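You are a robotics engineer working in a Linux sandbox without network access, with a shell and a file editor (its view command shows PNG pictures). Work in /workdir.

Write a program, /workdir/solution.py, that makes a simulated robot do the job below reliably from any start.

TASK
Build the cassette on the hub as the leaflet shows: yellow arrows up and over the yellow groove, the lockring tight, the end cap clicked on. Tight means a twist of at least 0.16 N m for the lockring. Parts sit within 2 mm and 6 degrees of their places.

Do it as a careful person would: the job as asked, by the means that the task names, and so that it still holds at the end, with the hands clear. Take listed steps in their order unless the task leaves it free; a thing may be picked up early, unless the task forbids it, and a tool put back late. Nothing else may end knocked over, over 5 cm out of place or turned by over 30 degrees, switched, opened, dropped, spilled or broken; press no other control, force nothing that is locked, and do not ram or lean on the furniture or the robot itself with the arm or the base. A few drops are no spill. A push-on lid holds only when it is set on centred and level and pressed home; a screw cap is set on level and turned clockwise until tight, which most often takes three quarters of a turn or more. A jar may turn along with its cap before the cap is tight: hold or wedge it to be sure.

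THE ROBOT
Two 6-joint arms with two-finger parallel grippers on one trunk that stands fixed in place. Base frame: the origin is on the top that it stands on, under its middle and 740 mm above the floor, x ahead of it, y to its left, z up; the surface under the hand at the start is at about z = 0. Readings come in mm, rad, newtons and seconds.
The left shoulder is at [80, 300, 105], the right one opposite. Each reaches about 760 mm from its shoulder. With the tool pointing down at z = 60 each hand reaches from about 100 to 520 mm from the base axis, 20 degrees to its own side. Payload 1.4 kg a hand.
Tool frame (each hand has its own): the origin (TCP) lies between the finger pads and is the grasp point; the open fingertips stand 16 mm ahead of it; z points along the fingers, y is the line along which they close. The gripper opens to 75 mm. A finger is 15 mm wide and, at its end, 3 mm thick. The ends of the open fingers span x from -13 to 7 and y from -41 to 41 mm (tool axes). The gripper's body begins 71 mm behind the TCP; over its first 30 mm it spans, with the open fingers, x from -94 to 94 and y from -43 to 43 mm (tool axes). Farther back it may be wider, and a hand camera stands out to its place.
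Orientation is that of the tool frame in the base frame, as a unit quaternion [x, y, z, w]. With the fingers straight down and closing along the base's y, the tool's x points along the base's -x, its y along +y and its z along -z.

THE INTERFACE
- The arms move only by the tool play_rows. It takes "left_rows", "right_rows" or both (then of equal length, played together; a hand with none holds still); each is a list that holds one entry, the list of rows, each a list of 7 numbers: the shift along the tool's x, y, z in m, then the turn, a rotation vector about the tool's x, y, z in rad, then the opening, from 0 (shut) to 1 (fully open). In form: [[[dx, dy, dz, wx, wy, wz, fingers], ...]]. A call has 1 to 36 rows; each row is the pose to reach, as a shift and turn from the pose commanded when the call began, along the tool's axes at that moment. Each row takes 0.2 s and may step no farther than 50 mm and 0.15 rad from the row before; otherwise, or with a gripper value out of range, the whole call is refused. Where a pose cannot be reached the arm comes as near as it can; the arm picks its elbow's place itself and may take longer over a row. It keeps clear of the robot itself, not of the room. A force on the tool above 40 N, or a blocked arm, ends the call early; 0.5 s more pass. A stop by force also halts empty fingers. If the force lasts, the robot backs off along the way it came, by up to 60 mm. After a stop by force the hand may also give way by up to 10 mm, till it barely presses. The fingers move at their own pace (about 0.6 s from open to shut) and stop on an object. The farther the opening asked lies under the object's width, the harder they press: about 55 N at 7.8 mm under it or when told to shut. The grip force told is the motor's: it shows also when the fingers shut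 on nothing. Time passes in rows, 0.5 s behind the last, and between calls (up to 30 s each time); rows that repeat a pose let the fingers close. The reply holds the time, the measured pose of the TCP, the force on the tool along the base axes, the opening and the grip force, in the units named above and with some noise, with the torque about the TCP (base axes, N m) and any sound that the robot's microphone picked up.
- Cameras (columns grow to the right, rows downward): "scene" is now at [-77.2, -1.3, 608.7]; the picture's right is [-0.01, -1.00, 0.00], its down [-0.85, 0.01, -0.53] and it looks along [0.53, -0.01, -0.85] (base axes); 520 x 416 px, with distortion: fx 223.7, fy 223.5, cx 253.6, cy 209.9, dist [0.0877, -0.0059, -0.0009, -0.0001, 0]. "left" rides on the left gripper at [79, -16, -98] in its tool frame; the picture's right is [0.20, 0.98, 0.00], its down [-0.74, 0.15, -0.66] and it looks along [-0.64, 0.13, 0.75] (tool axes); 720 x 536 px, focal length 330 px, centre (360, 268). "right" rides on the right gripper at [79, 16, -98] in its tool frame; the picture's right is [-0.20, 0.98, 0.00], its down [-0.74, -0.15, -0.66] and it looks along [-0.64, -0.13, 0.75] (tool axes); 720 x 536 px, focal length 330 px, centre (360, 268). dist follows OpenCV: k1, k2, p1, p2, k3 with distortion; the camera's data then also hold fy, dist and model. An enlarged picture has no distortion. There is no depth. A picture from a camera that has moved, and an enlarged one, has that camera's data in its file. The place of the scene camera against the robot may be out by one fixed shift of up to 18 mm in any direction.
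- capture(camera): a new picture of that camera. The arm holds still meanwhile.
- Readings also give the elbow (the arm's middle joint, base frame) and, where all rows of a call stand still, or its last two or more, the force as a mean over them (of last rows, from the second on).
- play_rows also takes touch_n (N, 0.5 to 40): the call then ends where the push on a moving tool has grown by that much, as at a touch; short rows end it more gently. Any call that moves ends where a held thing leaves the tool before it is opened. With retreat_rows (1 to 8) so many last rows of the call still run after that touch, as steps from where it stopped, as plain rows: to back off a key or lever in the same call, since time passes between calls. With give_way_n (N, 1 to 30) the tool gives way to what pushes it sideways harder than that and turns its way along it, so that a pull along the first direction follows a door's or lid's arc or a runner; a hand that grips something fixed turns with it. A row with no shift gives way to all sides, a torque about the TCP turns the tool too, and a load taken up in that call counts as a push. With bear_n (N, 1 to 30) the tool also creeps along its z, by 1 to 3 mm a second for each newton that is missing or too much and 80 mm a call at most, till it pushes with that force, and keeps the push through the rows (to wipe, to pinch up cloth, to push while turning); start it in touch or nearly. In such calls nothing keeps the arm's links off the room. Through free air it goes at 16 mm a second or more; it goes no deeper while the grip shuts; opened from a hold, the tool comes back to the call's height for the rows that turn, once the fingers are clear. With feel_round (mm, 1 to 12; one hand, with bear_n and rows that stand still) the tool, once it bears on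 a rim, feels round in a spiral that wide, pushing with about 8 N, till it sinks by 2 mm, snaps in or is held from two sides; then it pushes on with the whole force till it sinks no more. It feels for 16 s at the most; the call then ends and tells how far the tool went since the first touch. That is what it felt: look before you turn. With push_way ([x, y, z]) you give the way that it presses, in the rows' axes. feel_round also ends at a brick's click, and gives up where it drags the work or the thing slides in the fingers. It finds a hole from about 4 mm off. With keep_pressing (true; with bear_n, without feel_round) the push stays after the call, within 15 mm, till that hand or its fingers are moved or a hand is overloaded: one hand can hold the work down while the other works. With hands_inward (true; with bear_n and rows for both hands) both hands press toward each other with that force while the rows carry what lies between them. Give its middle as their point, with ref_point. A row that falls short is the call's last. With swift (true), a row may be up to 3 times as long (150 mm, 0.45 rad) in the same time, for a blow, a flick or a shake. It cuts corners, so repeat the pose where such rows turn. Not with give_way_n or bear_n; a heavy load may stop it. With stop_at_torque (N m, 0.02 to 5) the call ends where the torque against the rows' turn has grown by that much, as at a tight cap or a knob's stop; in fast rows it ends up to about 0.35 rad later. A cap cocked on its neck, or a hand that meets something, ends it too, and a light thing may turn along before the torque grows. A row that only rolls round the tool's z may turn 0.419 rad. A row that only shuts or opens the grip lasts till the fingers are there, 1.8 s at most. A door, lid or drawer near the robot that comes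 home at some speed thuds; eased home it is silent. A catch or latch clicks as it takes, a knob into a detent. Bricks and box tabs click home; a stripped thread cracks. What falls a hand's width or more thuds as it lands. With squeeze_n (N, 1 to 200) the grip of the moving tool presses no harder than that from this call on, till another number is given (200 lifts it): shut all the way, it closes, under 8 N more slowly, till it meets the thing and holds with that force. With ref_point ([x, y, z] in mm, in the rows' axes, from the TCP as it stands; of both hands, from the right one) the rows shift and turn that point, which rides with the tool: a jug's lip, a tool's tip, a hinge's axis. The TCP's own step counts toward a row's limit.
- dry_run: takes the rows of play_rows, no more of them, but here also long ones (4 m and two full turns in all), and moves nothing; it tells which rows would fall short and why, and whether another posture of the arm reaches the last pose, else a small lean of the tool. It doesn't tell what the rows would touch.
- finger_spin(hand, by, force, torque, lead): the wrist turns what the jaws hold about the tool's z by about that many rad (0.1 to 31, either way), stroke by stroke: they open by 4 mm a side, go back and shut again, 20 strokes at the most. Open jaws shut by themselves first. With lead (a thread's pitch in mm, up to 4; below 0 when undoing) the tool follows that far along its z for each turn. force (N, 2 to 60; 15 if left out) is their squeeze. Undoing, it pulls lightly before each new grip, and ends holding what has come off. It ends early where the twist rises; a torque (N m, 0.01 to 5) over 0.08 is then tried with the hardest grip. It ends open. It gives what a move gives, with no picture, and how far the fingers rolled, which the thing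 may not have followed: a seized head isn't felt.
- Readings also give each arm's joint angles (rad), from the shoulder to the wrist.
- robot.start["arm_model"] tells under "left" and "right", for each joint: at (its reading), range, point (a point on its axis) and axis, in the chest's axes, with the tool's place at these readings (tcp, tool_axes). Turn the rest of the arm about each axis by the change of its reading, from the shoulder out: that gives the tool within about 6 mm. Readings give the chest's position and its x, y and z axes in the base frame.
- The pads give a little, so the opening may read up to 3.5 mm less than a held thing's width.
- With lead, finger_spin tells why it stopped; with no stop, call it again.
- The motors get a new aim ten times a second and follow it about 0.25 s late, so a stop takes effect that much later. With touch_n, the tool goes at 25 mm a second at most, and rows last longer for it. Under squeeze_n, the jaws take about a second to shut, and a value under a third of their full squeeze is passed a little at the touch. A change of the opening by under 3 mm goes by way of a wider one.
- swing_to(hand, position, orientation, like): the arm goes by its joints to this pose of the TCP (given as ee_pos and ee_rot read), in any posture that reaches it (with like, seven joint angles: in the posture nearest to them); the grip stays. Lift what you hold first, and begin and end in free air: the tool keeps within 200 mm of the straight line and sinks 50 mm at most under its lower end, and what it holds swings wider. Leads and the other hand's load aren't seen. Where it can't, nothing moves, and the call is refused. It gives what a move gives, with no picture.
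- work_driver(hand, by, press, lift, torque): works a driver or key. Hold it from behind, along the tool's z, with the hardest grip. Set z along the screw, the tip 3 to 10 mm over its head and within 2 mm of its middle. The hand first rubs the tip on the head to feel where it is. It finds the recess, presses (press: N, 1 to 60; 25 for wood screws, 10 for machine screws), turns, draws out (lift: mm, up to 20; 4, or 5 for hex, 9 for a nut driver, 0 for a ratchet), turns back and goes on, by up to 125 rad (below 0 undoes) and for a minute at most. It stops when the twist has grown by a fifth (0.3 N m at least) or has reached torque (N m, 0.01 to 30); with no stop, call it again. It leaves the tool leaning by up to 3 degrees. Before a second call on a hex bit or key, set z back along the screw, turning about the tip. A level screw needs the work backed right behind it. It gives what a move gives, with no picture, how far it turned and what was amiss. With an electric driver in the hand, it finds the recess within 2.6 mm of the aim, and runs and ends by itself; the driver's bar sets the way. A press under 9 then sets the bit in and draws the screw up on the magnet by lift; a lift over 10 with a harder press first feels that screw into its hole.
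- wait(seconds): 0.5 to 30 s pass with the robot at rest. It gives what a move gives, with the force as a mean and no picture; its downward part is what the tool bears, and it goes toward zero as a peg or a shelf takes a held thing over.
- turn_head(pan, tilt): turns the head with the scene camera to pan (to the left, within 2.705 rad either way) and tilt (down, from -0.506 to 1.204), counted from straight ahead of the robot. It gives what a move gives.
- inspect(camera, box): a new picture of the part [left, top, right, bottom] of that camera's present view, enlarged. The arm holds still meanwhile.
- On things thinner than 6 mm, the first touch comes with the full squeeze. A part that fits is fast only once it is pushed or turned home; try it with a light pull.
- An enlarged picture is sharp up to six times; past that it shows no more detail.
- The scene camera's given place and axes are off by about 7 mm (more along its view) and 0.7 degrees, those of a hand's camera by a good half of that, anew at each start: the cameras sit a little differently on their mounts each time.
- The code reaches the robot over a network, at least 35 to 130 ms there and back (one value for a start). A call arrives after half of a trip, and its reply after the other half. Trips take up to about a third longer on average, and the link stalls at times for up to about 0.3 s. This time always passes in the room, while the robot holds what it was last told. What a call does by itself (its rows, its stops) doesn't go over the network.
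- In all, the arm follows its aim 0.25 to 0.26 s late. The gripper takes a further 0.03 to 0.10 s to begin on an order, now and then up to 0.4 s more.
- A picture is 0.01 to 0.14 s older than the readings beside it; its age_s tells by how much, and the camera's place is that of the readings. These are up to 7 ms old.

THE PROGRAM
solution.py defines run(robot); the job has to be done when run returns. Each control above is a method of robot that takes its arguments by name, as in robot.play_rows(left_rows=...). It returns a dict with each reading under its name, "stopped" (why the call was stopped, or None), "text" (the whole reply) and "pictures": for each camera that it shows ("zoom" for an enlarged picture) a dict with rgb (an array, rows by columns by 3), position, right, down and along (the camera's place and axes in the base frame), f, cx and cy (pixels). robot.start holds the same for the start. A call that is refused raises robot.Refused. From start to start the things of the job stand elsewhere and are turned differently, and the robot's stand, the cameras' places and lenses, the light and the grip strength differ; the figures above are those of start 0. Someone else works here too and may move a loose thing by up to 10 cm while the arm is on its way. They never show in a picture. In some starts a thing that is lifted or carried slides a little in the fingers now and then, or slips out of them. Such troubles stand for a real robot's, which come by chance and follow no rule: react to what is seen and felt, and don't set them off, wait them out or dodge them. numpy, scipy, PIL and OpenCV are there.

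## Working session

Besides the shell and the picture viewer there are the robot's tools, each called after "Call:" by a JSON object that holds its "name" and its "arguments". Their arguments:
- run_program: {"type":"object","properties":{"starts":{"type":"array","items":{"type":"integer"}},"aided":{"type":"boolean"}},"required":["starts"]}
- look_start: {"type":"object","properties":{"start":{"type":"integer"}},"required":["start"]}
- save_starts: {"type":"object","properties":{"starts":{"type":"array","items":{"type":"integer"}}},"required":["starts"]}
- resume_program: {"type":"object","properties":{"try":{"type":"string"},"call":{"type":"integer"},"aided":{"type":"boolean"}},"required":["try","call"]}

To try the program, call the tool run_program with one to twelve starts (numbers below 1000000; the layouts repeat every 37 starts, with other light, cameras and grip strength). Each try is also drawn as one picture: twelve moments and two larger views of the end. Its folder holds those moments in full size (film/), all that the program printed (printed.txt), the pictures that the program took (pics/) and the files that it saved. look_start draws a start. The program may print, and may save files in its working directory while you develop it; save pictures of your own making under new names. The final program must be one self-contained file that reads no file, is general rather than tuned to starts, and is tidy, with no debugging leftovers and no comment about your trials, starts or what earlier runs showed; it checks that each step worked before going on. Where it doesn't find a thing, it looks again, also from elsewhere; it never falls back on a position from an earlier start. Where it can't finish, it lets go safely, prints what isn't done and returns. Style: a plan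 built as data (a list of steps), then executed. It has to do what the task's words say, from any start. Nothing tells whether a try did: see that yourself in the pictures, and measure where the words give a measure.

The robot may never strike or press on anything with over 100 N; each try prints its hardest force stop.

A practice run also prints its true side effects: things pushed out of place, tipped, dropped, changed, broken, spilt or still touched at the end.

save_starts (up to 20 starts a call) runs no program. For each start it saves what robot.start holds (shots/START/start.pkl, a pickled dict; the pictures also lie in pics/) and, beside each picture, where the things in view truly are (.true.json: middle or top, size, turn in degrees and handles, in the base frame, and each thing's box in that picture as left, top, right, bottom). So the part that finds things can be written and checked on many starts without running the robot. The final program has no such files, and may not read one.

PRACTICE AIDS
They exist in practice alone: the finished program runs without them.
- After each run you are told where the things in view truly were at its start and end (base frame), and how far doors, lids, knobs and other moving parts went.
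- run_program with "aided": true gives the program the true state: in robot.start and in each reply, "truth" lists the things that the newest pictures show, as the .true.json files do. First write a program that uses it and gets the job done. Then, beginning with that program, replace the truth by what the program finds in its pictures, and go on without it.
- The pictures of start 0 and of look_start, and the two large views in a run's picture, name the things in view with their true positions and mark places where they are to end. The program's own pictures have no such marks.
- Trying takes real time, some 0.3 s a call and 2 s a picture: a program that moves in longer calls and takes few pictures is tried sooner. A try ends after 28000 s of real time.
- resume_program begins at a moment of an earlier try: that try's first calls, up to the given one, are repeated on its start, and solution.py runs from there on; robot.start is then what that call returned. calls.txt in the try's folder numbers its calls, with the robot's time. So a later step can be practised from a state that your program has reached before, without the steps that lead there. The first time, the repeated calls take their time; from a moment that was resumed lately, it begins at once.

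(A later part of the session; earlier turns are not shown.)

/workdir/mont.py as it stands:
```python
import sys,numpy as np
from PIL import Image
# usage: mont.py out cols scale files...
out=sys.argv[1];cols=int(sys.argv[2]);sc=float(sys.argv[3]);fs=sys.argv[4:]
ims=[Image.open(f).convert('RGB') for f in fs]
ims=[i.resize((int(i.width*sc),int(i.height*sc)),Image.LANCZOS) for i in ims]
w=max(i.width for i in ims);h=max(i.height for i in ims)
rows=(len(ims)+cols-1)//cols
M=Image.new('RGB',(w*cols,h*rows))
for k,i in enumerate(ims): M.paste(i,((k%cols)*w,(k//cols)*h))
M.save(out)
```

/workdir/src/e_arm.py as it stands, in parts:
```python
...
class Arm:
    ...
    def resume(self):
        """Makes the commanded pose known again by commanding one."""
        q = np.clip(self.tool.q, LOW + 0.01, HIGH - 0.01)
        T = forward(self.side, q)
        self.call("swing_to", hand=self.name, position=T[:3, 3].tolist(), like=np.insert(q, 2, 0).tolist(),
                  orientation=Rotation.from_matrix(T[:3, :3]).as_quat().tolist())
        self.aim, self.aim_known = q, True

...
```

Call:
{"name": "run_program", "arguments": {"starts": [84,57,49,43,41,58]}}

```text
start 84: the program ran to its end; ended at 1384 s after 880 calls; force stops 0; side effects: none; picture: runs/029_start84/film.png
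truly, at the start (base frame, mm): twenty-five tooth sprocket middle [387.0, 243.0, 61.0], turned 90.0 degrees; cassette spacer middle [256.0, -210.0, 25.0], turned -90.0 degrees; twenty-three tooth sprocket middle [388.0, 128.0, 57.0], turned 90.0 degrees; cassette spacer middle [256.0, -350.0, 25.0], turned -90.0 degrees; twenty-one tooth sprocket middle [333.0, 128.0, 53.0], turned 90.0 degrees; cassette spacer middle [328.0, -140.0, 25.0], turned -90.0 degrees; nineteen tooth sprocket middle [278.0, 243.0, 49.0], turned 90.0 degrees; cassette spacer middle [328.0, -280.0, 25.0], turned -90.0 degrees; seventeen tooth sprocket middle [333.0, 243.0, 44.0], turned 90.0 degrees; cassette spacer middle [400.0, -140.0, 25.0], turned -90.0 degrees; fifteen tooth sprocket middle [278.0, 128.0, 40.0], turned 90.0 degrees; cassette spacer middle [400.0, -280.0, 25.0], turned -90.0 degrees; fourteen tooth sprocket middle [328.0, -210.0, 25.0], turned -122.0 degrees; cassette spacer middle [400.0, -350.0, 25.0], turned -90.0 degrees; thirteen tooth sprocket middle [256.0, -140.0, 25.0], turned -99.0 degrees; twelve tooth sprocket middle [328.0, -350.0, 26.0], turned -76.0 degrees
truly, at the end (base frame, mm): twenty-five tooth sprocket middle [348.0, -30.0, 107.0], turned -90.0 degrees; twenty-three tooth sprocket middle [348.0, -30.0, 111.0], turned -90.0 degrees; twenty-one tooth sprocket middle [348.0, -30.0, 115.0], turned -90.0 degrees; nineteen tooth sprocket middle [348.0, -30.0, 119.0], turned -90.0 degrees; seventeen tooth sprocket middle [348.0, -30.0, 123.0], turned -90.0 degrees; fifteen tooth sprocket middle [348.0, -30.0, 127.0], turned -90.0 degrees; fourteen tooth sprocket middle [348.0, -30.0, 130.0], turned -90.0 degrees; cassette spacer middle [348.0,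 -30.0, 132.0], turned -60.0 degrees; thirteen tooth sprocket middle [348.0, -30.0, 134.0], turned -90.0 degrees; twelve tooth sprocket middle [348.0, -30.0, 137.0], turned -90.0 degrees; eleven tooth sprocket middle [348.0, -30.0, 141.0], turned -90.0 degrees; lockring middle [348.0, -30.0, 145.0], turned -34.0 degrees; axle end cap middle [348.0, -30.0, 153.0], turned -47.0 degrees; hex driver middle [418.0, 397.0, 76.0], turned -90.0 degrees; dust shield middle [276.0, 426.0, 21.0], turned -90.0 degrees; dust shield middle [276.0, 388.0, 21.0], turned -90.0 degrees
848 click_on the end cap is not where it was spot
853 click_on the end cap is out of reach thread_on/pick_up/stand_up
862 click_on the end cap has not clicked 
872 click_on the end cap has not clicked 
878 click_on the end cap has not clicked 
Not done: click_on end cap; stand_clear
real 2829 clock 1384.0

start 57: the program ran to its end; ended at 1352 s after 790 calls; force stops 0; side effects: none; picture: runs/029_start57/film.png
truly, at the start (base frame, mm): twenty-five tooth sprocket middle [387.0, 243.0, 61.0], turned 90.0 degrees; cassette spacer middle [256.0, -210.0, 25.0], turned -90.0 degrees; twenty-three tooth sprocket middle [388.0, 128.0, 57.0], turned 90.0 degrees; cassette spacer middle [256.0, -350.0, 25.0], turned -90.0 degrees; twenty-one tooth sprocket middle [333.0, 128.0, 53.0], turned 90.0 degrees; cassette spacer middle [328.0, -140.0, 25.0], turned -90.0 degrees; nineteen tooth sprocket middle [278.0, 243.0, 49.0], turned 90.0 degrees; cassette spacer middle [328.0, -280.0, 25.0], turned -90.0 degrees; seventeen tooth sprocket middle [333.0, 243.0, 44.0], turned 90.0 degrees; cassette spacer middle [400.0, -140.0, 25.0], turned -90.0 degrees; fifteen tooth sprocket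 middle [278.0, 128.0, 40.0], turned 90.0 degrees; cassette spacer middle [400.0, -280.0, 25.0], turned -90.0 degrees; fourteen tooth sprocket middle [328.0, -210.0, 25.0], turned -122.0 degrees; cassette spacer middle [400.0, -350.0, 25.0], turned -90.0 degrees; thirteen tooth sprocket middle [256.0, -140.0, 25.0], turned -99.0 degrees; twelve tooth sprocket middle [328.0, -350.0, 26.0], turned -76.0 degrees
truly, at the end (base frame, mm): twenty-five tooth sprocket middle [348.0, -30.0, 107.0], turned -90.0 degrees; twenty-three tooth sprocket middle [348.0, -30.0, 111.0], turned -90.0 degrees; twenty-one tooth sprocket middle [348.0, -30.0, 115.0], turned -90.0 degrees; nineteen tooth sprocket middle [348.0, -30.0, 119.0], turned -90.0 degrees; seventeen tooth sprocket middle [348.0, -30.0, 123.0], turned -90.0 degrees; fifteen tooth sprocket middle [348.0, -30.0, 126.0], turned -90.0 degrees; fourteen tooth sprocket middle [348.0, -30.0, 130.0], turned -90.0 degrees; thirteen tooth sprocket middle [348.0, -30.0, 134.0], turned -90.0 degrees; twelve tooth sprocket middle [348.0, -30.0, 137.0], turned -90.0 degrees; eleven tooth sprocket middle [348.0, -30.0, 141.0], turned -90.0 degrees; lockring middle [348.0, -30.0, 145.0], turned -140.0 degrees; axle end cap middle [427.0, -37.0, 8.0], turned -135.0 degrees; hex driver middle [418.0, 397.0, 76.0], turned -90.0 degrees; dust shield middle [276.0, 426.0, 21.0], turned -90.0 degrees; dust shield middle [276.0, 388.0, 21.0], turned -90.0 degrees; dust shield middle [276.0, 464.0, 21.0], turned -90.0 degrees
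731 click_on the end cap is not where it was thread_on/pick_up/fetch/take/grasp/spot
737 click_on the end cap is not where it was thread_on/pick_up/fetch/take/grasp/spot
743 click_on the end cap is not where it was thread_on/pick_up/stand_up/take/grasp/spot
768 click_on the end cap is not where it was thread_on/pick_up/fetch/take/grasp/spot
788 click_on the end cap is not where it was thread_on/pick_up/stand_up/take/grasp/spot
Not done: click_on end cap; stand_clear
real 2874 clock 1352.3

start 49: the program ran to its end; ended at 1577 s after 996 calls; force stops 0; side effects: none; picture: runs/029_start49/film.png
truly, at the start (base frame, mm): twenty-five tooth sprocket middle [237.0, -107.0, 61.0], turned 90.0 degrees; cassette spacer middle [106.0, -560.0, 25.0], turned -90.0 degrees; twenty-three tooth sprocket middle [238.0, -222.0, 57.0], turned 90.0 degrees; cassette spacer middle [106.0, -700.0, 25.0], turned -90.0 degrees; twenty-one tooth sprocket middle [183.0, -222.0, 53.0], turned 90.0 degrees; cassette spacer middle [178.0, -490.0, 25.0], turned -90.0 degrees; nineteen tooth sprocket middle [128.0, -107.0, 49.0], turned 90.0 degrees; cassette spacer middle [178.0, -630.0, 25.0], turned -90.0 degrees; seventeen tooth sprocket middle [183.0, -107.0, 44.0], turned 90.0 degrees; cassette spacer middle [250.0, -490.0, 25.0], turned -90.0 degrees; fifteen tooth sprocket middle [128.0, -222.0, 40.0], turned 90.0 degrees; cassette spacer middle [250.0, -630.0, 25.0], turned -90.0 degrees; fourteen tooth sprocket middle [178.0, -560.0, 25.0], turned -122.0 degrees; cassette spacer middle [250.0, -700.0, 25.0], turned -90.0 degrees; thirteen tooth sprocket middle [106.0, -490.0, 25.0], turned -99.0 degrees; twelve tooth sprocket middle [178.0, -700.0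, 26.0], turned -76.0 degrees
truly, at the end (base frame, mm): twenty-five tooth sprocket middle [198.0, -380.0, 107.0], turned -90.0 degrees; twenty-three tooth sprocket middle [198.0, -380.0, 111.0], turned -90.0 degrees; twenty-one tooth sprocket middle [198.0, -380.0, 115.0], turned -90.0 degrees; nineteen tooth sprocket middle [198.0, -380.0, 119.0], turned -90.0 degrees; seventeen tooth sprocket middle [198.0, -380.0, 123.0], turned -90.0 degrees; fifteen tooth sprocket middle [198.0, -380.0, 127.0], turned -90.0 degrees; fourteen tooth sprocket middle [198.0, -380.0, 130.0], turned -90.0 degrees; thirteen tooth sprocket middle [198.0, -380.0, 134.0], turned -90.0 degrees; twelve tooth sprocket middle [198.0, -380.0, 137.0], turned -90.0 degrees; eleven tooth sprocket middle [198.0, -380.0, 141.0], turned -90.0 degrees; lockring middle [198.0, -380.0, 145.0], turned 156.0 degrees; axle end cap middle [198.0, -380.0, 153.0], turned 158.0 degrees; leaflet middle [482.0, -380.0, 133.0], turned -90.0 degrees; leaflet middle [482.0, 280.0, 133.0], turned -90.0 degrees; pulley bolt middle [266.0, 150.0, 22.0], turned -90.0 degrees; upper pulley middle [208.0, 135.0, 22.0], turned -90.0 degrees
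The cassette is built.
real 3507 clock 1576.8

start 43: the program ran to its end; ended at 1882 s after 1204 calls; force stops 0; side effects: none; picture: runs/029_start43/film.png
truly, at the start (base frame, mm): twenty-five tooth sprocket middle [337.0, -107.0, 61.0], turned 90.0 degrees; cassette spacer middle [206.0, -560.0, 25.0], turned -90.0 degrees; twenty-three tooth sprocket middle [338.0, -222.0, 57.0], turned 90.0 degrees; cassette spacer middle [206.0, -700.0, 25.0], turned -90.0 degrees; twenty-one tooth sprocket middle [283.0, -222.0, 53.0], turned 90.0 degrees; nineteen tooth sprocket middle [228.0, -107.0, 49.0], turned 90.0 degrees; cassette spacer middle [278.0, -630.0, 25.0], turned -90.0 degrees; seventeen tooth sprocket middle [283.0, -107.0, 44.0], turned 90.0 degrees; cassette spacer middle [350.0, -490.0, 25.0], turned -90.0 degrees; fifteen tooth sprocket middle [228.0, -222.0, 40.0], turned 90.0 degrees; cassette spacer middle [350.0, -630.0, 25.0], turned -90.0 degrees; fourteen tooth sprocket middle [278.0, -560.0, 25.0], turned -122.0 degrees; cassette spacer middle [350.0, -700.0, 25.0], turned -90.0 degrees; thirteen tooth sprocket middle [206.0, -490.0, 25.0], turned -99.0 degrees; twelve tooth sprocket middle [278.0, -700.0, 26.0], turned -76.0 degrees; eleven tooth sprocket middle [206.0, -630.0, 26.0], turned -53.0 degrees
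truly, at the end (base frame, mm): twenty-five tooth sprocket middle [298.0, -380.0, 107.0], turned -90.0 degrees; twenty-three tooth sprocket middle [298.0, -380.0, 111.0], turned -90.0 degrees; twenty-one tooth sprocket middle [298.0, -380.0, 115.0], turned -90.0 degrees; nineteen tooth sprocket middle [298.0, -380.0, 119.0], turned -90.0 degrees; seventeen tooth sprocket middle [298.0, -380.0, 123.0], turned -90.0 degrees; fifteen tooth sprocket middle [298.0, -380.0, 127.0], turned -90.0 degrees; fourteen tooth sprocket middle [298.0, -380.0, 130.0], turned -90.0 degrees; thirteen tooth sprocket middle [298.0, -380.0, 134.0], turned -90.0 degrees; twelve tooth sprocket middle [298.0, -380.0, 137.0], turned -90.0 degrees; eleven tooth sprocket middle [298.0, -380.0, 141.0], turned -90.0 degrees; lockring middle [298.0, -380.0, 145.0], turned -31.0 degrees; axle end cap middle [298.0, -380.0, 153.0], turned 35.0 degrees; inner cage plate middle [343.0, 465.0, 22.0], turned -90.0 degrees; dust shield middle [226.0, 152.0, 21.0], turned -90.0 degrees; pulley bush middle [260.0, 135.0, 23.0], turned -90.0 degrees; upper pulley middle [308.0, 135.0, 22.0], turned -90.0 degrees
1003  ( the end cap does not go on the hub thread_on/thread )
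1060  ( the end cap does not go on the hub thread_on/thread )
1124 click_on the end cap does not go on the hub thread_on/thread
The cassette is built.
real 4013 clock 1881.6

start 41: the program ran to its end; ended at 378 s after 248 calls; force stops 0; side effects: none; picture: runs/029_start41/film.png
truly, at the start (base frame, mm): twenty-five tooth sprocket middle [387.0, -57.0, 61.0], turned 90.0 degrees; cassette spacer middle [256.0, -510.0, 25.0], turned -90.0 degrees; twenty-three tooth sprocket middle [388.0, -172.0, 57.0], turned 90.0 degrees; cassette spacer middle [256.0, -650.0, 25.0], turned -90.0 degrees; twenty-one tooth sprocket middle [333.0, -172.0, 53.0], turned 90.0 degrees; cassette spacer middle [328.0, -440.0, 25.0], turned -90.0 degrees; nineteen tooth sprocket middle [278.0, -57.0, 49.0], turned 90.0 degrees; cassette spacer middle [328.0, -580.0, 25.0], turned -90.0 degrees; seventeen tooth sprocket middle [333.0, -57.0, 44.0], turned 90.0 degrees; cassette spacer middle [400.0, -440.0, 25.0], turned -90.0 degrees; fifteen tooth sprocket middle [278.0, -172.0, 40.0], turned 90.0 degrees; cassette spacer middle [400.0, -580.0, 25.0], turned -90.0 degrees; fourteen tooth sprocket middle [328.0, -510.0, 25.0], turned -122.0 degrees; cassette spacer middle [400.0, -650.0, 25.0], turned -90.0 degrees; thirteen tooth sprocket middle [256.0, -440.0, 25.0], turned -99.0 degrees; twelve tooth sprocket middle [328.0, -650.0, 26.0], turned -76.0 degrees
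truly, at the end (base frame, mm): twenty-five tooth sprocket middle [348.0, -330.0, 107.0], turned -90.0 degrees; twenty-three tooth sprocket middle [388.0, -172.0, 57.0], turned 90.0 degrees; twenty-one tooth sprocket middle [333.0, -172.0, 53.0], turned 90.0 degrees; cassette spacer middle [328.0, -440.0, 25.0], turned -90.0 degrees; nineteen tooth sprocket middle [278.0, -57.0, 49.0], turned 90.0 degrees; seventeen tooth sprocket middle [333.0, -57.0, 44.0], turned 90.0 degrees; cassette spacer middle [400.0, -440.0, 25.0], turned -90.0 degrees; fifteen tooth sprocket middle [278.0, -172.0, 40.0], turned 90.0 degrees; cassette spacer middle [400.0, -580.0, 25.0], turned -90.0 degrees; fourteen tooth sprocket middle [328.0, -510.0, 25.0], turned -122.0 degrees; thirteen tooth sprocket middle [256.0, -440.0, 25.0], turned -99.0 degrees; axle end cap middle [234.0, -233.0, 8.0], turned 164.0 degrees; leaflet middle [601.0, -390.0, 133.0], turned -87.0 degrees; dust shield middle [276.0, 88.0, 21.0], turned -90.0 degrees; hex driver middle [418.0, 97.0, 76.0], turned -90.0 degrees; lower pulley middle [358.0, 107.0, 22.0], turned -90.0 degrees
f._answer()
           ~~~~~~~~~~~~^^
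Refused: it found no way there; nothing moved

243 mount it found no way there; nothing moved lies_on_hub/find/examine/go/travel/follow/play/play/resume/call/f/call/_answer
           ~~~~~~~~~~~~^^
Refused: it found no way there; nothing moved

Not done: mount s1; mount 23; mount s2; mount 21; mount s3; mount 19; mount s4; mount 17; mount s5; mount 15; mount s6; mount 14; mount s7; mount 13; mount 12; mount 11; screw_on lockring; click_on end cap; stand_clear
244 stand_clear it found no way there; nothing moved travel/follow/play/play/resume/call/f/call/_answer
           ~~~~~~~~~~~~^^
Refused: it found no way there; nothing moved

245 stand_clear it found no way there; nothing moved travel/follow/play/play/resume/call/f/call/_answer
           ~~~~~~~~~~~~^^
Refused: it found no way there; nothing moved

246 stand_clear it found no way there; nothing moved travel/follow/play/play/resume/call/f/call/_answer
           ~~~~~~~~~~~~^^
Refused: it found no way there; nothing moved

247 stand_clear it found no way there; nothing moved travel/follow/play/play/resume/call/f/call/_answer
           ~~~~~~~~~~~~^^
Refused: it found no way there; nothing moved

248 stand_clear it found no way there; nothing moved travel/follow/play/play/resume/call/f/call/_answer
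           ~~~~~~~~~~~~^^
Refused: it found no way there; nothing moved

real 772 clock 376.9

start 58: the program ran to its end; ended at 1309 s after 828 calls; force stops 0; side effects: none; picture: runs/029_start58/film.png
truly, at the start (base frame, mm): twenty-five tooth sprocket middle [387.0, 243.0, 61.0], turned 90.0 degrees; cassette spacer middle [256.0, -210.0, 25.0], turned -90.0 degrees; twenty-three tooth sprocket middle [388.0, 128.0, 57.0], turned 90.0 degrees; cassette spacer middle [256.0, -350.0, 25.0], turned -90.0 degrees; twenty-one tooth sprocket middle [333.0, 128.0, 53.0], turned 90.0 degrees; cassette spacer middle [328.0, -140.0, 25.0], turned -90.0 degrees; nineteen tooth sprocket middle [278.0, 243.0, 49.0], turned 90.0 degrees; cassette spacer middle [328.0, -280.0, 25.0], turned -90.0 degrees; seventeen tooth sprocket middle [333.0, 243.0, 44.0], turned 90.0 degrees; cassette spacer middle [400.0, -140.0, 25.0], turned -90.0 degrees; fifteen tooth sprocket middle [278.0, 128.0, 40.0], turned 90.0 degrees; cassette spacer middle [400.0, -280.0, 25.0], turned -90.0 degrees; fourteen tooth sprocket middle [328.0, -210.0, 25.0], turned -122.0 degrees; cassette spacer middle [400.0, -350.0, 25.0], turned -90.0 degrees; thirteen tooth sprocket middle [256.0, -140.0, 25.0], turned -99.0 degrees; twelve tooth sprocket middle [328.0, -350.0, 26.0], turned -76.0 degrees
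truly, at the end (base frame, mm): twenty-five tooth sprocket middle [348.0, -30.0, 107.0], turned -90.0 degrees; twenty-three tooth sprocket middle [348.0, -30.0, 111.0], turned -90.0 degrees; twenty-one tooth sprocket middle [348.0, -30.0, 115.0], turned -90.0 degrees; nineteen tooth sprocket middle [348.0, -30.0, 119.0], turned -90.0 degrees; seventeen tooth sprocket middle [348.0, -30.0, 123.0], turned -90.0 degrees; fifteen tooth sprocket middle [348.0, -30.0, 126.0], turned -91.0 degrees; fourteen tooth sprocket middle [348.0, -30.0, 130.0], turned -91.0 degrees; thirteen tooth sprocket middle [348.0, -30.0, 134.0], turned -90.0 degrees; twelve tooth sprocket middle [348.0, -30.0, 137.0], turned -90.0 degrees; eleven tooth sprocket middle [348.0, -30.0, 141.0], turned -90.0 degrees; lockring middle [348.0, -30.0, 145.0], turned -127.0 degrees; axle end cap middle [348.0, -30.0, 153.0], turned 18.0 degrees; hex driver middle [418.0, 397.0, 76.0], turned -90.0 degrees; dust shield middle [276.0, 426.0, 21.0], turned -90.0 degrees; dust shield middle [276.0, 388.0, 21.0], turned -90.0 degrees; pulley bush middle [310.0, 405.0, 23.0], turned -90.0 degrees
The cassette is built.
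real 2917 clock 1309.0
```

```bash
cd /workdir
awk '/===== mount s1/{f=1} f' runs/029_start41/dev.txt | head -50 | cut -c1-260; grep -n "^23[0-9]\|^24[0-2]" runs/029_start41/calls.txt | cut -c1-200
```

```text
161 ===== mount s1 t 278.6
161 >> lies_on_hub spacer 1 t 278.6
161 << lies_on_hub False
161 >> take right spacer 1  t 278.6
162    play r 24 lag [-0.01  0.33  0.55 -0.07  0.03 -1.52] F [ 1.2 -0.3  1. ] w 56.0 g 0.0  
163 fit ['rightx1.0'] OK hub q0.49 d0.5/0.2 tray q0.50 d1.1/0.2 rack q0.53 d0.6/0.2 t0.8
164 fit ['rightx3.9'] OK spacer 1 q0.53 d0.1/0.2 tray q0.51 d0.1/0.0 t0.5
165   text: right hand out of reach, approached as far as the arm can: row 1 (row 1: the arm would meet the other arm; short by 5.0 mm and 0.0 rad)
165    play r 4 lag [ 1.32  1.62  3.61 -4.15  0.24 -1.38] F [0.3 0.6 0.2] w 56.0 g 0.0  
166 fit ['rightx4.1'] OK spacer 1 q0.52 d0.2/0.0 tray q0.53 d0.1/0.0 t0.3
168   text: right hand out of reach, approached as far as the arm can: row 1 (row 1: the arm would meet the other arm; short by 12.0 mm and 0.017 rad)
168    play r 1 lag [ 0.82  0.79  2.   -2.62  0.15  0.15] F [0.  0.8 0.5] w 56.0 g 0.1  
170   text: right hand out of reach, approached as far as the arm can: row 1 (row 1: the arm would meet the other arm; short by 12.0 mm and 0.017 rad)
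170    play r 1 lag [ 0.8   0.85  1.96 -2.49  0.11  0.06] F [1.  0.2 0.3] w 56.0 g 0.0  
172   text: right hand out of reach, approached as far as the arm can: row 1 (row 1: the arm would meet the other arm; short by 4.0 mm and 0.0 rad)
172    play r 7 lag [ 2.08  1.88  4.45 -6.34  0.23  1.04] F [0.  0.6 0.3] w 56.0 g 0.1  
174   text: right hand out of reach, approached as far as the arm can: row 1 (row 1: the arm would meet the other arm; short by 20.0 mm and 0.017 rad)
174    play r 1 lag [ 1.35  1.22  2.89 -4.12  0.15  0.68] F [ 0.1 -0.2  0. ] w 56.0 g 0.0  
176   text: right hand out of reach, approached as far as the arm can: row 1 (row 1: the arm would meet the other arm; short by 20.0 mm and 0.017 rad)
176    play r 1 lag [ 1.35  1.22  2.89 -4.12  0.15  0.68] F [ 0.3 -0.4  0.2] w 56.0 g 0.1  
178   text: right hand out of reach, approached as far as the arm can: row 1 (row 1: the arm would meet the other arm; short by 20.0 mm and 0.017 rad)
178    play r 1 lag [ 1.35  1.22  2.89 -4.12  0.15  0.68] F [-1.   0.8  0.4] w 56.0 g 0.1  
180    play r 2 lag [ 0.01 -0.06  0.06 -0.08  0.06 -0.08] F [0.7 0.3 0. ] w 0.0 g 41.9 {'squeeze_n': 25} 
181    play r 2 lag [ 0.03 -0.06  0.06 -0.1   0.06 -0.05] F [ 0.6 -0.5 -0.5] w 55.5 g 0.1  
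182   text: right hand out of reach, approached as far as the arm can: row 1 (row 1: the arm would meet the other arm; short by 21.0 mm and 0.017 rad)
182    play r 1 lag [ 1.4   1.11  2.99 -4.28  0.25  0.6 ] F [0.2 0.5 0. ] w 55.5 g 0.0  
184   text: right hand out of reach, approached as far as the arm can: row 1 (row 1: the arm would meet the other arm; short by 20.0 mm and 0.017 rad)
184    play r 1 lag [ 1.37  1.18  2.93 -4.18  0.19  0.64] F [0.  0.3 0. ] w 55.5 g 0.0  
186   text: right hand out of reach, approached as far as the arm can: row 1 (row 1: the arm would meet the other arm; short by 19.0 mm and 0.017 rad)
186    play r 1 lag [ 1.37  1.18  2.93 -4.18  0.19  0.64] F [ 0.1 -0.4 -0.4] w 55.5 g 0.1  
188    play r 2 lag [-0.04  0.03 -0.01 -0.03 -0.01  0.07] F [ 0.2 -0.3  0.3] w 0.0 g 0.0 {'squeeze_n': 25} 
189    play r 2 lag [-0.    0.04 -0.02 -0.02  0.   -0.  ] F [-0.3 -0.5 -0.2] w 56.0 g 0.1  
190   text: right hand out of reach, approached as far as the arm can: row 1 (row 1: the arm would meet the other arm; short by 19.0 mm and 0.017 rad)
190    play r 1 lag [ 1.37  1.24  2.9  -4.21  0.19  0.64] F [-0.9 -0.8  0.4] w 56.0 g 0.1  
192   text: right hand out of reach, approached as far as the arm can: row 1 (row 1: the arm would meet the other arm; short by 20.0 mm and 0.017 rad)
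192    play r 1 lag [ 1.37  1.2   2.92 -4.19  0.19  0.64] F [0.7 0.  1.1] w 56.0 g 0.1  
194   text: right hand out of reach, approached as far as the arm can: row 1 (row 1: the arm would meet the other arm; short by 20.0 mm and 0.017 rad)
194    play r 1 lag [ 1.37  1.2   2.92 -4.19  0.19  0.64] F [-1.1 -0.5 -0.7] w 56.0 g 0.1  
196    play r 2 lag [-0.03 -0.01  0.01 -0.02 -0.01  0.08] F [ 0.3 -0.8  1.5] w 0.0 g 0.1 {'squeeze_n': 25} 
197    play r 2 lag [-0.01 -0.01  0.01 -0.03 -0.01  0.11] F [ 0.2 -0.4  0.5] w 56.0 g 0.0  
198   text: right hand out of reach, approached as far as the arm can: row 1 (row 1: the arm would meet the other arm; short by 4.0 mm and 0.017 rad)
198    play r 1 lag [-0.17  0.46  0.45  0.08  0.19 -1.3 ] F [ 0.2  0.  -0.6] w 56.0 g 0.0  
198 TROUBLE mount the spacer 1 is not where it was ['thread_on', 'pick_up', 'fetch', 'take', 'grasp']
198 WITHDRAW after the spacer 1 is not where it was ['perform', 'mount', 'thread_on', 'pick_up', 'fetch', 'take', 'grasp']
198 >> withdraw t 324.1
198 >> lies_on_hub spacer 1 t 324.1
198 >> find spacer 1 t 324.1
198 >> examine spacer 1  t 324.1
200    play r 7 lag [ 0.14 -0.26  0.02 -0.06  0.2   0.11] F [-5.1  2.  -3.5] w 7.8 g 0.1  
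201 fit ['rightx1.0'] OK hub q0.42 d1.1/0.3 tray q0.50 d1.3/0.3 rack q0.53 d1.6/0.3 t0.4
230:230 363.9 s play_rows
231:231 364.7 s play_rows
232:232 365.6 s swing_to
233:233 366.4 s play_rows
234:234 367.2 s swing_to
235:235 368.0 s play_rows
236:236 368.8 s swing_to
237:237 372.2 s play_rows
238:238 373.6 s play_rows
239:239 374.6 s play_rows
240:240 376.9 s play_rows
```

```bash
cd /workdir; awk '/===== click_on/{f=1} f' runs/029_start84/dev.txt | grep -v "REJECTED\|fit.*end cap q0.[0-3].* d[0-9.]*/[0-9.]* t" | head -90 | cut -c1-200
```

```text
819 ===== click_on end cap t 1270.7
819 >> lies_on_hub end cap t 1270.7
819 << lies_on_hub False
819 >> take left end cap  t 1270.7
820    play l 19 lag [ 0.39  0.23  0.76 -0.32  0.21  0.14] F [ 7.5 -1.3  1.6] w 31.9 g 0.0  
821 fit ['leftx1.0'] OK rack q0.75 d1.2/0.2 t0.4
823    play l 4 lag [ 0.14 -0.22  1.63 -1.03  0.22  0.15] F [0.6 1.2 1.5] w 31.9 g 0.1  
825    play l 3 lag [ 0.17 -0.19  1.22 -0.85  0.14  0.31] F [ 0.3 -0.9  1.5] w 31.9 g 0.0  
826    play l 1 lag [ 0.17 -0.13  0.87 -0.82  0.01  0.16] F [-6.5  1.8 -0.8] w 31.9 g 0.1  
827    play l 1 lag [ 0.15 -0.18  0.85 -0.83  0.01  0.08] F [-2.9  0.9 -0.5] w 31.9 g 0.0  
828    play l 1 lag [ 0.14 -0.34  1.04 -0.83  0.17  0.13] F [-5.8  0.9 -1.6] w 31.9 g 0.0  
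829    play l 2 lag [ 0.16 -0.08  0.61 -0.3   0.22  0.15] F [2.3 0.5 1.4] w 18.2 g 24.6 {'squeeze_n': 25} 
830    play l 6 lag [ 0.07 -0.95  1.06 -0.35  0.24  0.21] F [ 4.  -1.4 -1.3] w 18.2 g 24.5  
830 >> bring left end cap t 1286.1
831    play r 25 lag [-0.26  0.13  0.62 -0.33 -0.51  0.15] F [-0.6  0.7  1.1] w 8.0 g 0.0  
832 fit ['rightx1.0'] OK hub q0.80 d2.4/0.3 freehub q0.74 d2.1/0.3 tray q0.74 d1.8/0.3 rack q0.78 d3.2/0.3 t0.5
833    play l 24 lag [ 0.66 -0.2   0.83 -0.04  0.74 -0.47] F [0.2 0.9 1.9] w 18.2 g 24.6  [-3.65 -1.6  32.17  0.36  0.05 -0.  ]
834 fit ['leftx1.0'] OK  t0.1
836 fit ['rightx4.0', 'leftx3.6'] OK end cap q0.60 d3.1/1.4 freehub q0.42 d0.2/0.1 t0.6
836 WATCH end cap [-3.65 -1.6  32.17  0.36  0.05 -0.  ] -> [-3.02 -3.69 30.31  1.68 -0.35 -0.  ] dG [ 0.43 -1.22 -0.45  1.46 -0.21 -0.01]
836 >> thread left end cap t 1299.2
837    play l 3 lag [ 0.61 -0.18  0.7   0.08  0.86 -0.54] F [0.3 0.5 0. ] w 18.2 g 24.3  [ 1.04  0.15 18.57  0.01 -0.07 -0.  ]
838 fit ['rightx4.2'] OK end cap q0.55 d0.6/0.1 freehub q0.44 d0.1/0.0 t0.4
838 WATCH end cap [ 1.04  0.15 18.57  0.01 -0.07 -0.  ] -> [ 0.96  0.24 18.05 -0.06  0.04 -0.  ] dG [-0.02  0.04 -0.01 -0.02  0.12 -0.  ]
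839    play l 6 lag [ 0.24  0.46  1.07  1.66 -0.12  0.01] F [ 0.6  0.2 -1.9] w 18.2 g 24.7  [ 0.49  0.08  3.13 -0.86 -0.73  0.  ]
839 >> push_home left t 1304.2
840    play l 2 lag [ 0.29  0.69  0.84  3.37  0.26 -0.4 ] F [-0.1  0.6  4.6] w 18.2 g 24.3  [-0.74 -1.13  2.54 -0.78 -1.11  0.  ]
841    play l 2 lag [ 0.31  1.51  1.84  5.83  0.52 -0.24] F [-0.1  0.4  5.6] w 18.2 g 24.3  [-0.65 -1.25  1.19 -1.09 -1.37  0.  ]
842    play l 2 lag [0.4  2.46 2.67 8.54 0.79 0.01] F [-0.5 -0.1  8.4] w 18.2 g 24.5  [-0.7  -1.98  0.38 -1.32 -1.39  0.  ]
843   text: heard: snap
843    play l 2 lag [ 0.37  3.27  3.46 10.87  0.97  0.36] F [-0.6 -0.3 10. ] w 18.2 g 24.1  [-0.16 -2.52 -2.89 -1.85 -1.78  0.  ]
844    play l 2 lag [ 0.28  4.19  4.28 13.6   1.11  0.18] F [ 0.7 -0.4 13.6] w 18.2 g 24.5  [ 0.38 -2.42 -4.01 -2.03 -2.26  0.  ]
845    play l 14 lag [ 0.1  -0.02  0.37  0.99  0.42 -0.56] F [-0.6  0.7  0.9] w 18.2 g 24.4  [-0.7  -1.2   1.66 -1.23 -1.66  0.  ]
846    play l 2 lag [ 0.18 -0.03  0.45  0.61  0.56 -0.58] F [-0.3 -0.4 -0.4] w 31.9 g 0.0  
847    play l 3 lag [ 0.25 -0.39  0.04  0.64  0.39 -0.54] F [-1.3 -0.1 -0.7] w 31.9 g 0.0  
848 fit ['leftx5.0'] OK end cap q0.51 d1.9/0.4 t0.3
848 fit ['leftx5.0'] OK end cap q0.71 d2.9/1.4 t0.3
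848 fit ['leftx5.0'] OK end cap q0.78 d3.2/1.3 t0.3
848 TROUBLE click_on the end cap is not where it was ['spot']
848 WITHDRAW after the end cap is not where it was ['perform', 'click_on', 'spot']
848 >> withdraw t 1314.8
849    play l 2 lag [ 0.16 -0.3   0.02  0.6   0.08 -0.58] F [ 0.2 -0.3  0.2] w 36.1 g 0.0  
850    play l 6 lag [ 0.09 -0.36  0.53  0.46 -0.36 -0.35] F [ 1.9 -1.8 -0.5] w 36.1 g 0.2  
850 >> lies_on_hub end cap t 1318.7
850 >> find end cap t 1318.7
850 >> examine end cap  t 1318.7
851    play r 9 lag [ 0.22 -0.54 -0.01  0.06  0.34  0.16] F [ 1.1 -0.1 -2.5] w 8.0 g 0.0  
852 fit ['rightx1.0'] OK freehub q0.38 d1.3/0.2 tray q0.69 d0.8/0.2 t0.4
852 >> identify right end cap  t 1321.3
853 fit ['rightx5.1'] OK end cap q0.53 d3.8/3.9 t0.4
853 fit ['rightx5.1'] OK end cap q0.59 d4.6/5.0 t0.3
853 fit ['rightx5.1'] OK end cap q0.48 d6.6/17.5 t0.4
853 fit ['rightx5.1'] OK end cap q0.52 d3.6/20.3 t0.4
853 fit ['rightx5.1'] OK end cap q0.62 d4.3/13.3 t0.4
853 fit ['rightx5.1'] OK end cap q0.55 d4.9/15.3 t0.4
853 IDENT end cap seed [357.9  -33.33 144.51] (array([359.75, -33.92, 156.49]), array([ 0.08,  0.04, -1.  ]), 'yaw', 0, 'unread', False)
853 << lies_on_hub False
853 >> stand_up end cap t 1321.3
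853 TROUBLE click_on the end cap is out of reach ['thread_on', 'pick_up', 'stand_up']
853 WITHDRAW after the end cap is out of reach ['perform', 'click_on', 'thread_on', 'pick_up', 'stand_up']
853 >> withdraw t 1321.3
853 >> lies_on_hub end cap t 1321.3
853 >> find end cap t 1321.3
853 >> examine end cap  t 1321.3
854    play r 1 lag [ 0.17 -0.45  0.55 -0.39  0.42  0.33] F [5.3 0.2 4.1] w 8.0 g 0.1  
855 fit ['rightx1.0'] OK hub q0.76 d0.6/0.1 freehub q0.34 d0.6/0.1 tray q0.76 d0.3/0.1 t0.5
855 >> identify right end cap  t 1327.1
856 fit ['rightx4.9'] OK end cap q0.46 d1.9/1.5 t0.4
856 fit ['rightx4.9'] OK end cap q0.56 d0.9/1.6 t0.4
856 fit ['rightx4.9'] OK end cap q0.45 d2.9/17.0 t0.4
856 fit ['rightx4.9'] OK end cap q0.43 d2.1/17.6 t0.4
856 fit ['rightx4.9'] OK end cap q0.47 d1.8/7.5 t0.4
856 fit ['rightx4.9'] OK end cap q0.60 d2.7/24.5 t0.4
856 IDENT end cap seed [359.75 -33.92 156.49] (array([360.32, -32.92, 141.04]), array([-0.05, -0.01,  1.  ]), 'yaw', -93, 'unread', False)
856 << lies_on_hub True
856 >> press end cap   t 1327.1
857    play r 17 lag [ 0.04 -0.16  0.29 -0.41  0.28 -0.29] F [-2.6 -4.  -2.5] w 12.2 g 0.1  
858 fit ['rightx1.0'] OK hub q0.77 d0.8/0.1 freehub q0.26 d0.6/0.1 tray q0.69 d0.8/0.1 rack q0.75 d1.1/0.1 t0.5
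860    play r 5 lag [ 0.18 -0.21  0.86 -0.71  0.59 -0.32] F [1.4 1.2 3.2] w 12.2 g 0.0  
861    play r 20 lag [ 0.02  6.7   6.34 10.63 -0.96 -0.05] F [ 1.3  2.2 26.1] w 12.2 g 0.0  
862    play r 16 lag [ 0.1  -0.31  0.05 -0.21  0.18 -0.1 ] F [1.5 1.  1.4] w 12.2 g 0.0  
862 TROUBLE click_on the end cap has not clicked []
862 WITHDRAW after the end cap has not clicked ['perform', 'click_on']
862 >> withdraw t 1346.2
862 >> lies_on_hub end cap t 1346.2
862 << lies_on_hub True
862 >> press end cap   t 1346.2
863    play r 5 lag [-0.2  -0.53  0.43 -0.29 -0.22 -0.12] F [-3.9 -4.2 -5.3] w 12.2 g 0.1  
864 fit ['rightx1.0'] OK freehub q0.22 d0.5/0.2 tray q0.68 d1.3/0.2 rack q0.75 d0.5/0.2 t0.8
866    play r 1 lag [-0.08 -0.64  0.48 -0.27 -0.15 -0.01] F [-0.9  0.5 -0.5] w 12.2 g 0.1  
```

```bash
cd /workdir; awk '/^200 /{f=1} f' runs/029_start41/dev.txt | grep -v "REJECTED\|fit.*spacer 1 q" | head -60 | cut -c1-230; grep -h "text:" runs/02[79]_*/dev.txt | grep -v "heard: snap\|torque" | sed 's/^[0-9]* *text: //; s/[0-9.]\+/N/g' | sort | uniq -c | sort -rn | head -20; grep -c "would meet" runs/02[79]_*/dev.txt
```

```text
200    play r 7 lag [ 0.14 -0.26  0.02 -0.06  0.2   0.11] F [-5.1  2.  -3.5] w 7.8 g 0.1  
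201 fit ['rightx1.0'] OK hub q0.42 d1.1/0.3 tray q0.50 d1.3/0.3 rack q0.53 d1.6/0.3 t0.4
201 >> identify right spacer 1  t 327.8
202 IDENT spacer 1 seed [ 346.96 -434.99   21.99] (array([ 344.77, -436.55,   26.69]), array([0.01, 0.01, 1.  ]), 'yaw', -11, 'unread', False)
202 << lies_on_hub False
202 >> take right spacer 1  t 327.8
203    play r 7 lag [-0.12 -0.05  0.23 -0.24 -0.29 -0.32] F [-2.   4.2 -1.9] w 55.5 g 0.1  
204 fit ['rightx1.0'] OK hub q0.47 d0.9/0.3 tray q0.49 d1.5/0.3 rack q0.49 d1.1/0.3 t0.7
206   text: right hand out of reach, approached as far as the arm can: row 3 (row 3: the arm would meet the other arm; short by 9.0 mm and 0.0 rad)
206    play r 3 lag [ 0.49  1.12  1.29 -2.14 -0.71  0.52] F [ 0.  -0.7  0.7] w 55.5 g 0.1  
209   text: right hand out of reach, approached as far as the arm can: row 1 (row 1: the arm would meet the other arm; short by 5.0 mm and 0.0 rad)
209    play r 1 lag [ 0.42  0.66  0.77 -1.24 -0.37  0.54] F [ 0.7 -0.3  0.6] w 55.5 g 0.1  
211   text: right hand out of reach, approached as far as the arm can: row 1 (row 1: the arm would meet the other arm; short by 5.0 mm and 0.0 rad)
211    play r 1 lag [ 0.43  0.66  0.72 -1.04 -0.31  0.62] F [ 0.4  0.3 -0.3] w 55.5 g 0.1  
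213   text: right hand out of reach, approached as far as the arm can: row 1 (row 1: the arm would meet the other arm; short by 3.0 mm and 0.0 rad)
213    play r 5 lag [ 1.49  1.64  2.54 -4.15 -0.43  1.83] F [ 0.1 -0.7 -0.4] w 55.5 g 0.1  
215   text: right hand out of reach, approached as far as the arm can: row 1 (row 1: the arm would meet the other arm; short by 13.0 mm and 0.017 rad)
215    play r 1 lag [ 0.99  1.05  1.67 -2.71 -0.28  1.21] F [ 0.1 -0.3  0.5] w 55.5 g 0.1  
217   text: right hand out of reach, approached as far as the arm can: row 1 (row 1: the arm would meet the other arm; short by 13.0 mm and 0.017 rad)
217    play r 1 lag [ 0.97  1.07  1.64 -2.7  -0.28  1.18] F [-0.9 -0.4  0.2] w 55.5 g 0.1  
219   text: right hand out of reach, approached as far as the arm can: row 1 (row 1: the arm would meet the other arm; short by 12.0 mm and 0.017 rad)
219    play r 1 lag [ 0.97  1.04  1.67 -2.71 -0.25  1.24] F [-0.1  0.5  0.6] w 55.5 g 0.1  
221    play r 2 lag [ 0.08  0.03 -0.   -0.05 -0.03  0.04] F [-0.5  0.2  0.5] w 0.0 g 0.0 {'squeeze_n': 25} 
222    play r 2 lag [ 0.04  0.04 -0.02 -0.03 -0.03 -0.01] F [-0.5  0.2  0.9] w 55.5 g 0.1  
223   text: right hand out of reach, approached as far as the arm can: row 1 (row 1: the arm would meet the other arm; short by 13.0 mm and 0.017 rad)
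223    play r 1 lag [ 0.94  1.13  1.58 -2.56 -0.36  1.08] F [ 1.1 -0.1  0.8] w 55.5 g 0.0  
225   text: right hand out of reach, approached as far as the arm can: row 1 (row 1: the arm would meet the other arm; short by 12.0 mm and 0.017 rad)
225    play r 1 lag [ 1.    1.17  1.52 -2.53 -0.21  1.06] F [-0.8  0.1  0.5] w 55.5 g 0.0  
227   text: right hand out of reach, approached as far as the arm can: row 1 (row 1: the arm would meet the other arm; short by 11.0 mm and 0.017 rad)
227    play r 1 lag [ 0.83  1.01  1.67 -2.41 -0.3   1.17] F [ 0.3 -1.4  0.8] w 55.5 g 0.0  
229    play r 2 lag [ 0.02  0.12 -0.1   0.13 -0.07 -0.18] F [-0.2 -0.4  0.6] w 0.0 g 4.8 {'squeeze_n': 25} 
230    play r 2 lag [ 0.05  0.01  0.02 -0.05  0.    0.06] F [-0.4 -0.2  0.4] w 55.5 g 0.0  
231   text: right hand out of reach, approached as far as the arm can: row 1 (row 1: the arm would meet the other arm; short by 12.0 mm and 0.017 rad)
231    play r 1 lag [ 0.89  1.1   1.6  -2.38 -0.33  1.13] F [-0.5 -1.4 -0.1] w 55.5 g 0.0  
233   text: right hand out of reach, approached as far as the arm can: row 1 (row 1: the arm would meet the other arm; short by 12.0 mm and 0.017 rad)
233    play r 1 lag [ 0.85  1.06  1.62 -2.38 -0.31  1.09] F [-0.7 -1.6  0.8] w 55.5 g 0.1  
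235   text: right hand out of reach, approached as far as the arm can: row 1 (row 1: the arm would meet the other arm; short by 13.0 mm and 0.017 rad)
235    play r 1 lag [ 0.86  1.07  1.62 -2.38 -0.31  1.1 ] F [-0.5 -0.4  0.1] w 55.5 g 0.0  
237    play r 2 lag [ 0.03  0.05 -0.04 -0.03  0.    0.04] F [-0.3 -0.4 -0.4] w 0.0 g 41.9 {'squeeze_n': 25} 
238    play r 2 lag [ 0.06  0.07 -0.06  0.03 -0.01 -0.21] F [-0.3  0.5 -0.3] w 55.5 g 0.1  
239    play r 2 lag [-0.22 -0.03 -0.19  0.15 -0.28 -0.15] F [-0.7  2.7 -1. ] w 55.5 g 0.0  
239 TROUBLE mount the spacer 1 is not where it was ['thread_on', 'pick_up', 'fetch', 'take', 'grasp']
239 WITHDRAW after the spacer 1 is not where it was ['perform', 'mount', 'thread_on', 'pick_up', 'fetch', 'take', 'grasp']
239 >> withdraw t 374.6
239 >> lies_on_hub spacer 1 t 374.6
239 >> find spacer 1 t 374.6
239 >> examine spacer 1  t 374.6
240   text: right hand out of reach, approached as far as the arm can: row 2 (row 2: the arm would meet the other arm; short by 11.0 mm and 0.07 rad)
240    play r 11 lag [17.71 -3.27 -8.67  9.51 22.63  8.75] F [ 2.8 -4.1  1.6] w 19.2 g 0.5  
241 TROUBLE mount it found no way there; nothing moved ['lies_on_hub', 'find', 'examine', 'go', 'travel', 'follow', 'play', 'play', 'resume', 'call', 'f', 'call', '_answer']
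241 WITHDRAW after it found no way there; nothing moved ['perform', 'mount', 'lies_on_hub', 'find', 'examine', 'go', 'travel', 'follow', 'play', 'play', 'resume', 'call', 'f', 'call', '_answer']
241 >> withdraw t 376.9
241 >> lies_on_hub spacer 1 t 376.9
241 >> find spacer 1 t 376.9
241 >> examine spacer 1  t 376.9
242 TROUBLE mount it found no way there; nothing moved ['lies_on_hub', 'find', 'examine', 'go', 'travel', 'follow', 'play', 'play', 'resume', 'call', 'f', 'call', '_answer']
242 WITHDRAW after it found no way there; nothing moved ['perform', 'mount', 'lies_on_hub', 'find', 'examine', 'go', 'travel', 'follow', 'play', 'play', 'resume', 'call', 'f', 'call', '_answer']
242 >> withdraw t 376.9
242 >> lies_on_hub spacer 1 t 376.9
242 >> find spacer 1 t 376.9
     30 right hand out of reach, approached as far as the arm can: row N (row N: the arm would meet the other arm; short by N mm and N rad)
      4 right hand out of reach, approached as far as the arm can: row N (row N: the arm would meet the robot's body; short by N mm and N rad)
      2 stopped in row N (right hand): the held thing left the tool; the commanded pose is now the measured one
      1 left hand out of reach, approached as far as the arm can: row N (row N: the arm can't take that pose from this posture; short by N mm and N rad)
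runs/027_start44/dev.txt:0
runs/027_start47/dev.txt:0
runs/027_start51/dev.txt:0
runs/027_start53/dev.txt:0
runs/027_start59/dev.txt:0
runs/027_start67/dev.txt:0
runs/029_start41/dev.txt:31
runs/029_start43/dev.txt:0
runs/029_start49/dev.txt:3
runs/029_start57/dev.txt:0
runs/029_start58/dev.txt:0
runs/029_start84/dev.txt:0
```

```bash
cd /workdir; awk '/===== click_on/{f=1} f' runs/029_start57/dev.txt | grep -v "REJECTED" | head -70 | cut -c1-200; python mont.py /tmp/m.png 3 0.7 runs/029_start84/fit/0848bb.jpg runs/029_start84/fit/0853.jpg runs/029_start84/fit/0856.jpg runs/029_start57/fit/0730.jpg runs/029_start57/fit/0731.jpg runs/029_start57/fit/0737.jpg
```

```text
728 ===== click_on end cap t 1179.2
728 >> lies_on_hub end cap t 1179.2
728 << lies_on_hub False
728 >> take right end cap  t 1179.2
729    play r 31 lag [ 0.11  0.73 -0.61  0.23  0.27 -0.13] F [1.1 1.7 1.1] w 32.6 g 0.0  
730 fit ['rightx1.0'] OK hub q0.50 d2.6/0.4 tray q0.45 d2.7/0.4 rack q0.63 d3.0/0.4 t0.8
731 TROUBLE click_on the end cap is not where it was ['thread_on', 'pick_up', 'fetch', 'take', 'grasp', 'spot']
731 WITHDRAW after the end cap is not where it was ['perform', 'click_on', 'thread_on', 'pick_up', 'fetch', 'take', 'grasp', 'spot']
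731 >> withdraw t 1188.6
731 >> lies_on_hub end cap t 1188.6
731 >> find end cap t 1188.6
731 >> examine end cap  t 1188.6
732    play r 17 lag [-0.18 -0.36  0.83 -0.71 -0.07  0.09] F [ 0.6 -0.7  0.3] w 8.8 g 0.0  
733 fit ['rightx1.0'] OK hub q0.57 d1.6/0.2 tray q0.59 d1.1/0.2 t0.4
733 >> identify right end cap  t 1194.8
734 fit ['rightx5.9'] OK end cap q0.51 d2.4/0.7 t0.3
734 fit ['rightx5.9'] OK end cap q0.45 d4.9/1.3 t0.3
734 fit ['rightx5.9'] OK end cap q0.45 d5.2/24.8 t0.3
734 fit ['rightx5.9'] OK end cap q0.41 d4.6/22.9 t0.3
734 fit ['rightx5.9'] OK end cap q0.52 d3.6/22.6 t0.3
734 IDENT end cap seed [415.34 -36.66   2.49] (array([415.63, -37.32,   0.27]), array([ 0.  , -0.01,  1.  ]), 'yaw', 0, 'unread', False)
734 << lies_on_hub False
734 >> take right end cap  t 1194.8
735    play r 6 lag [-0.19 -0.79  0.83 -1.06 -0.43 -0.04] F [2.6 0.2 0.2] w 32.0 g 0.1  
736 fit ['rightx1.0'] OK hub q0.61 d1.9/0.3 tray q0.65 d1.1/0.3 t0.6
737 fit ['rightx6.0'] OK end cap q0.49 d0.9/0.3 t0.3
737 TROUBLE click_on the end cap is not where it was ['thread_on', 'pick_up', 'fetch', 'take', 'grasp', 'spot']
737 WITHDRAW after the end cap is not where it was ['perform', 'click_on', 'thread_on', 'pick_up', 'fetch', 'take', 'grasp', 'spot']
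737 >> withdraw t 1205.8
737 >> lies_on_hub end cap t 1205.8
737 >> find end cap t 1205.8
737 >> examine end cap  t 1205.8
738    play r 6 lag [-0.35 -0.32  0.08  0.37 -0.52  0.04] F [ 2.2 -0.6  0.1] w 7.8 g 0.0  
739 fit ['rightx1.0'] OK hub q0.59 d1.0/0.3 tray q0.67 d1.2/0.3 t0.6
739 >> identify right end cap  t 1209.5
740 fit ['rightx5.5'] OK end cap q0.39 d7.4/0.6 t0.4
740 fit ['rightx5.5'] OK end cap q0.47 d7.9/0.9 t0.3
740 fit ['rightx5.5'] OK end cap q0.51 d8.0/10.8 t0.3
740 fit ['rightx5.5'] OK end cap q0.34 d6.5/17.8 t0.3
740 fit ['rightx5.5'] OK end cap q0.38 d6.0/18.2 t0.5
740 fit ['rightx5.5'] OK end cap q0.52 d8.0/17.3 t0.5
740 IDENT end cap seed [409.46 -34.64   2.51] (array([414.66, -37.01,  13.07]), array([ 0.01, -0.01, -1.  ]), 'yaw', 0, 'unread', False)
740 << lies_on_hub False
740 >> stand_up end cap t 1209.5
740 >> take right end cap  t 1209.5
741    play r 6 lag [ 0.1   0.25 -0.17 -0.23  0.13 -0.51] F [-0.5 -0.3  0. ] w 32.0 g 0.1  
742 fit ['rightx1.0'] OK hub q0.62 d1.9/0.3 tray q0.62 d1.7/0.3 t0.8
743 fit ['rightx6.0'] OK end cap q0.52 d0.3/0.3 t0.5
743 fit ['rightx6.0'] OK end cap q0.54 d0.5/1.2 t0.4
743 fit ['rightx6.0'] OK end cap q0.54 d0.5/2.4 t0.3
743 TROUBLE click_on the end cap is not where it was ['thread_on', 'pick_up', 'stand_up', 'take', 'grasp', 'spot']
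743 WITHDRAW after the end cap is not where it was ['perform', 'click_on', 'thread_on', 'pick_up', 'stand_up', 'take', 'grasp', 'spot']
743 >> withdraw t 1221.9
743 >> lies_on_hub end cap t 1221.9
743 >> find end cap t 1221.9
743 >> examine end cap  t 1221.9
744    play r 6 lag [-0.17 -0.45 -0.17 -0.19  0.18 -0.5 ] F [ 0.6 -0.1 -0.9] w 7.8 g 0.1  
745 fit ['rightx1.0'] OK hub q0.73 d0.8/0.2 tray q0.70 d0.7/0.2 t0.9
745 >> identify right end cap  t 1225.7
746 fit ['rightx6.0'] OK end cap q0.41 d0.9/0.2 t0.6
746 fit ['rightx6.0'] OK end cap q0.48 d1.0/4.1 t0.5
746 fit ['rightx6.0'] OK end cap q0.41 d2.3/15.9 t0.7
746 fit ['rightx6.0'] OK end cap q0.42 d0.8/18.3 t0.4
746 fit ['rightx6.0'] OK end cap q0.43 d2.4/19.1 t0.4
746 IDENT end cap seed [414.8  -37.16  13.23] lost
747    play r 17 lag [-0.31 -0.47  0.89 -0.39 -0.12  0.05] F [3.  1.2 3.9] w 7.8 g 0.0  
748    play l 1 lag [-0.75  0.09 -0.22  0.1  -0.36 -0.17] F [-0.7  0.5  0.6] w 8.8 g 0.0  
752    play r 18 lag [-0.03  0.51 -0.09  0.03 -0.49  0.16] F [1.1 0.  1.6] w 7.8 g 0.0  
753 fit ['rightx1.0'] OK hub q0.67 d1.7/0.4 freehub q0.70 d1.8/0.4 tray q0.59 d0.7/0.4 rack q0.75 d3.0/0.4 t0.9
754    play r 12 lag [ 0.13 -0.71  0.98 -0.5   0.35 -0.28] F [1.3 0.4 0. ] w 7.8 g 0.1  
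```

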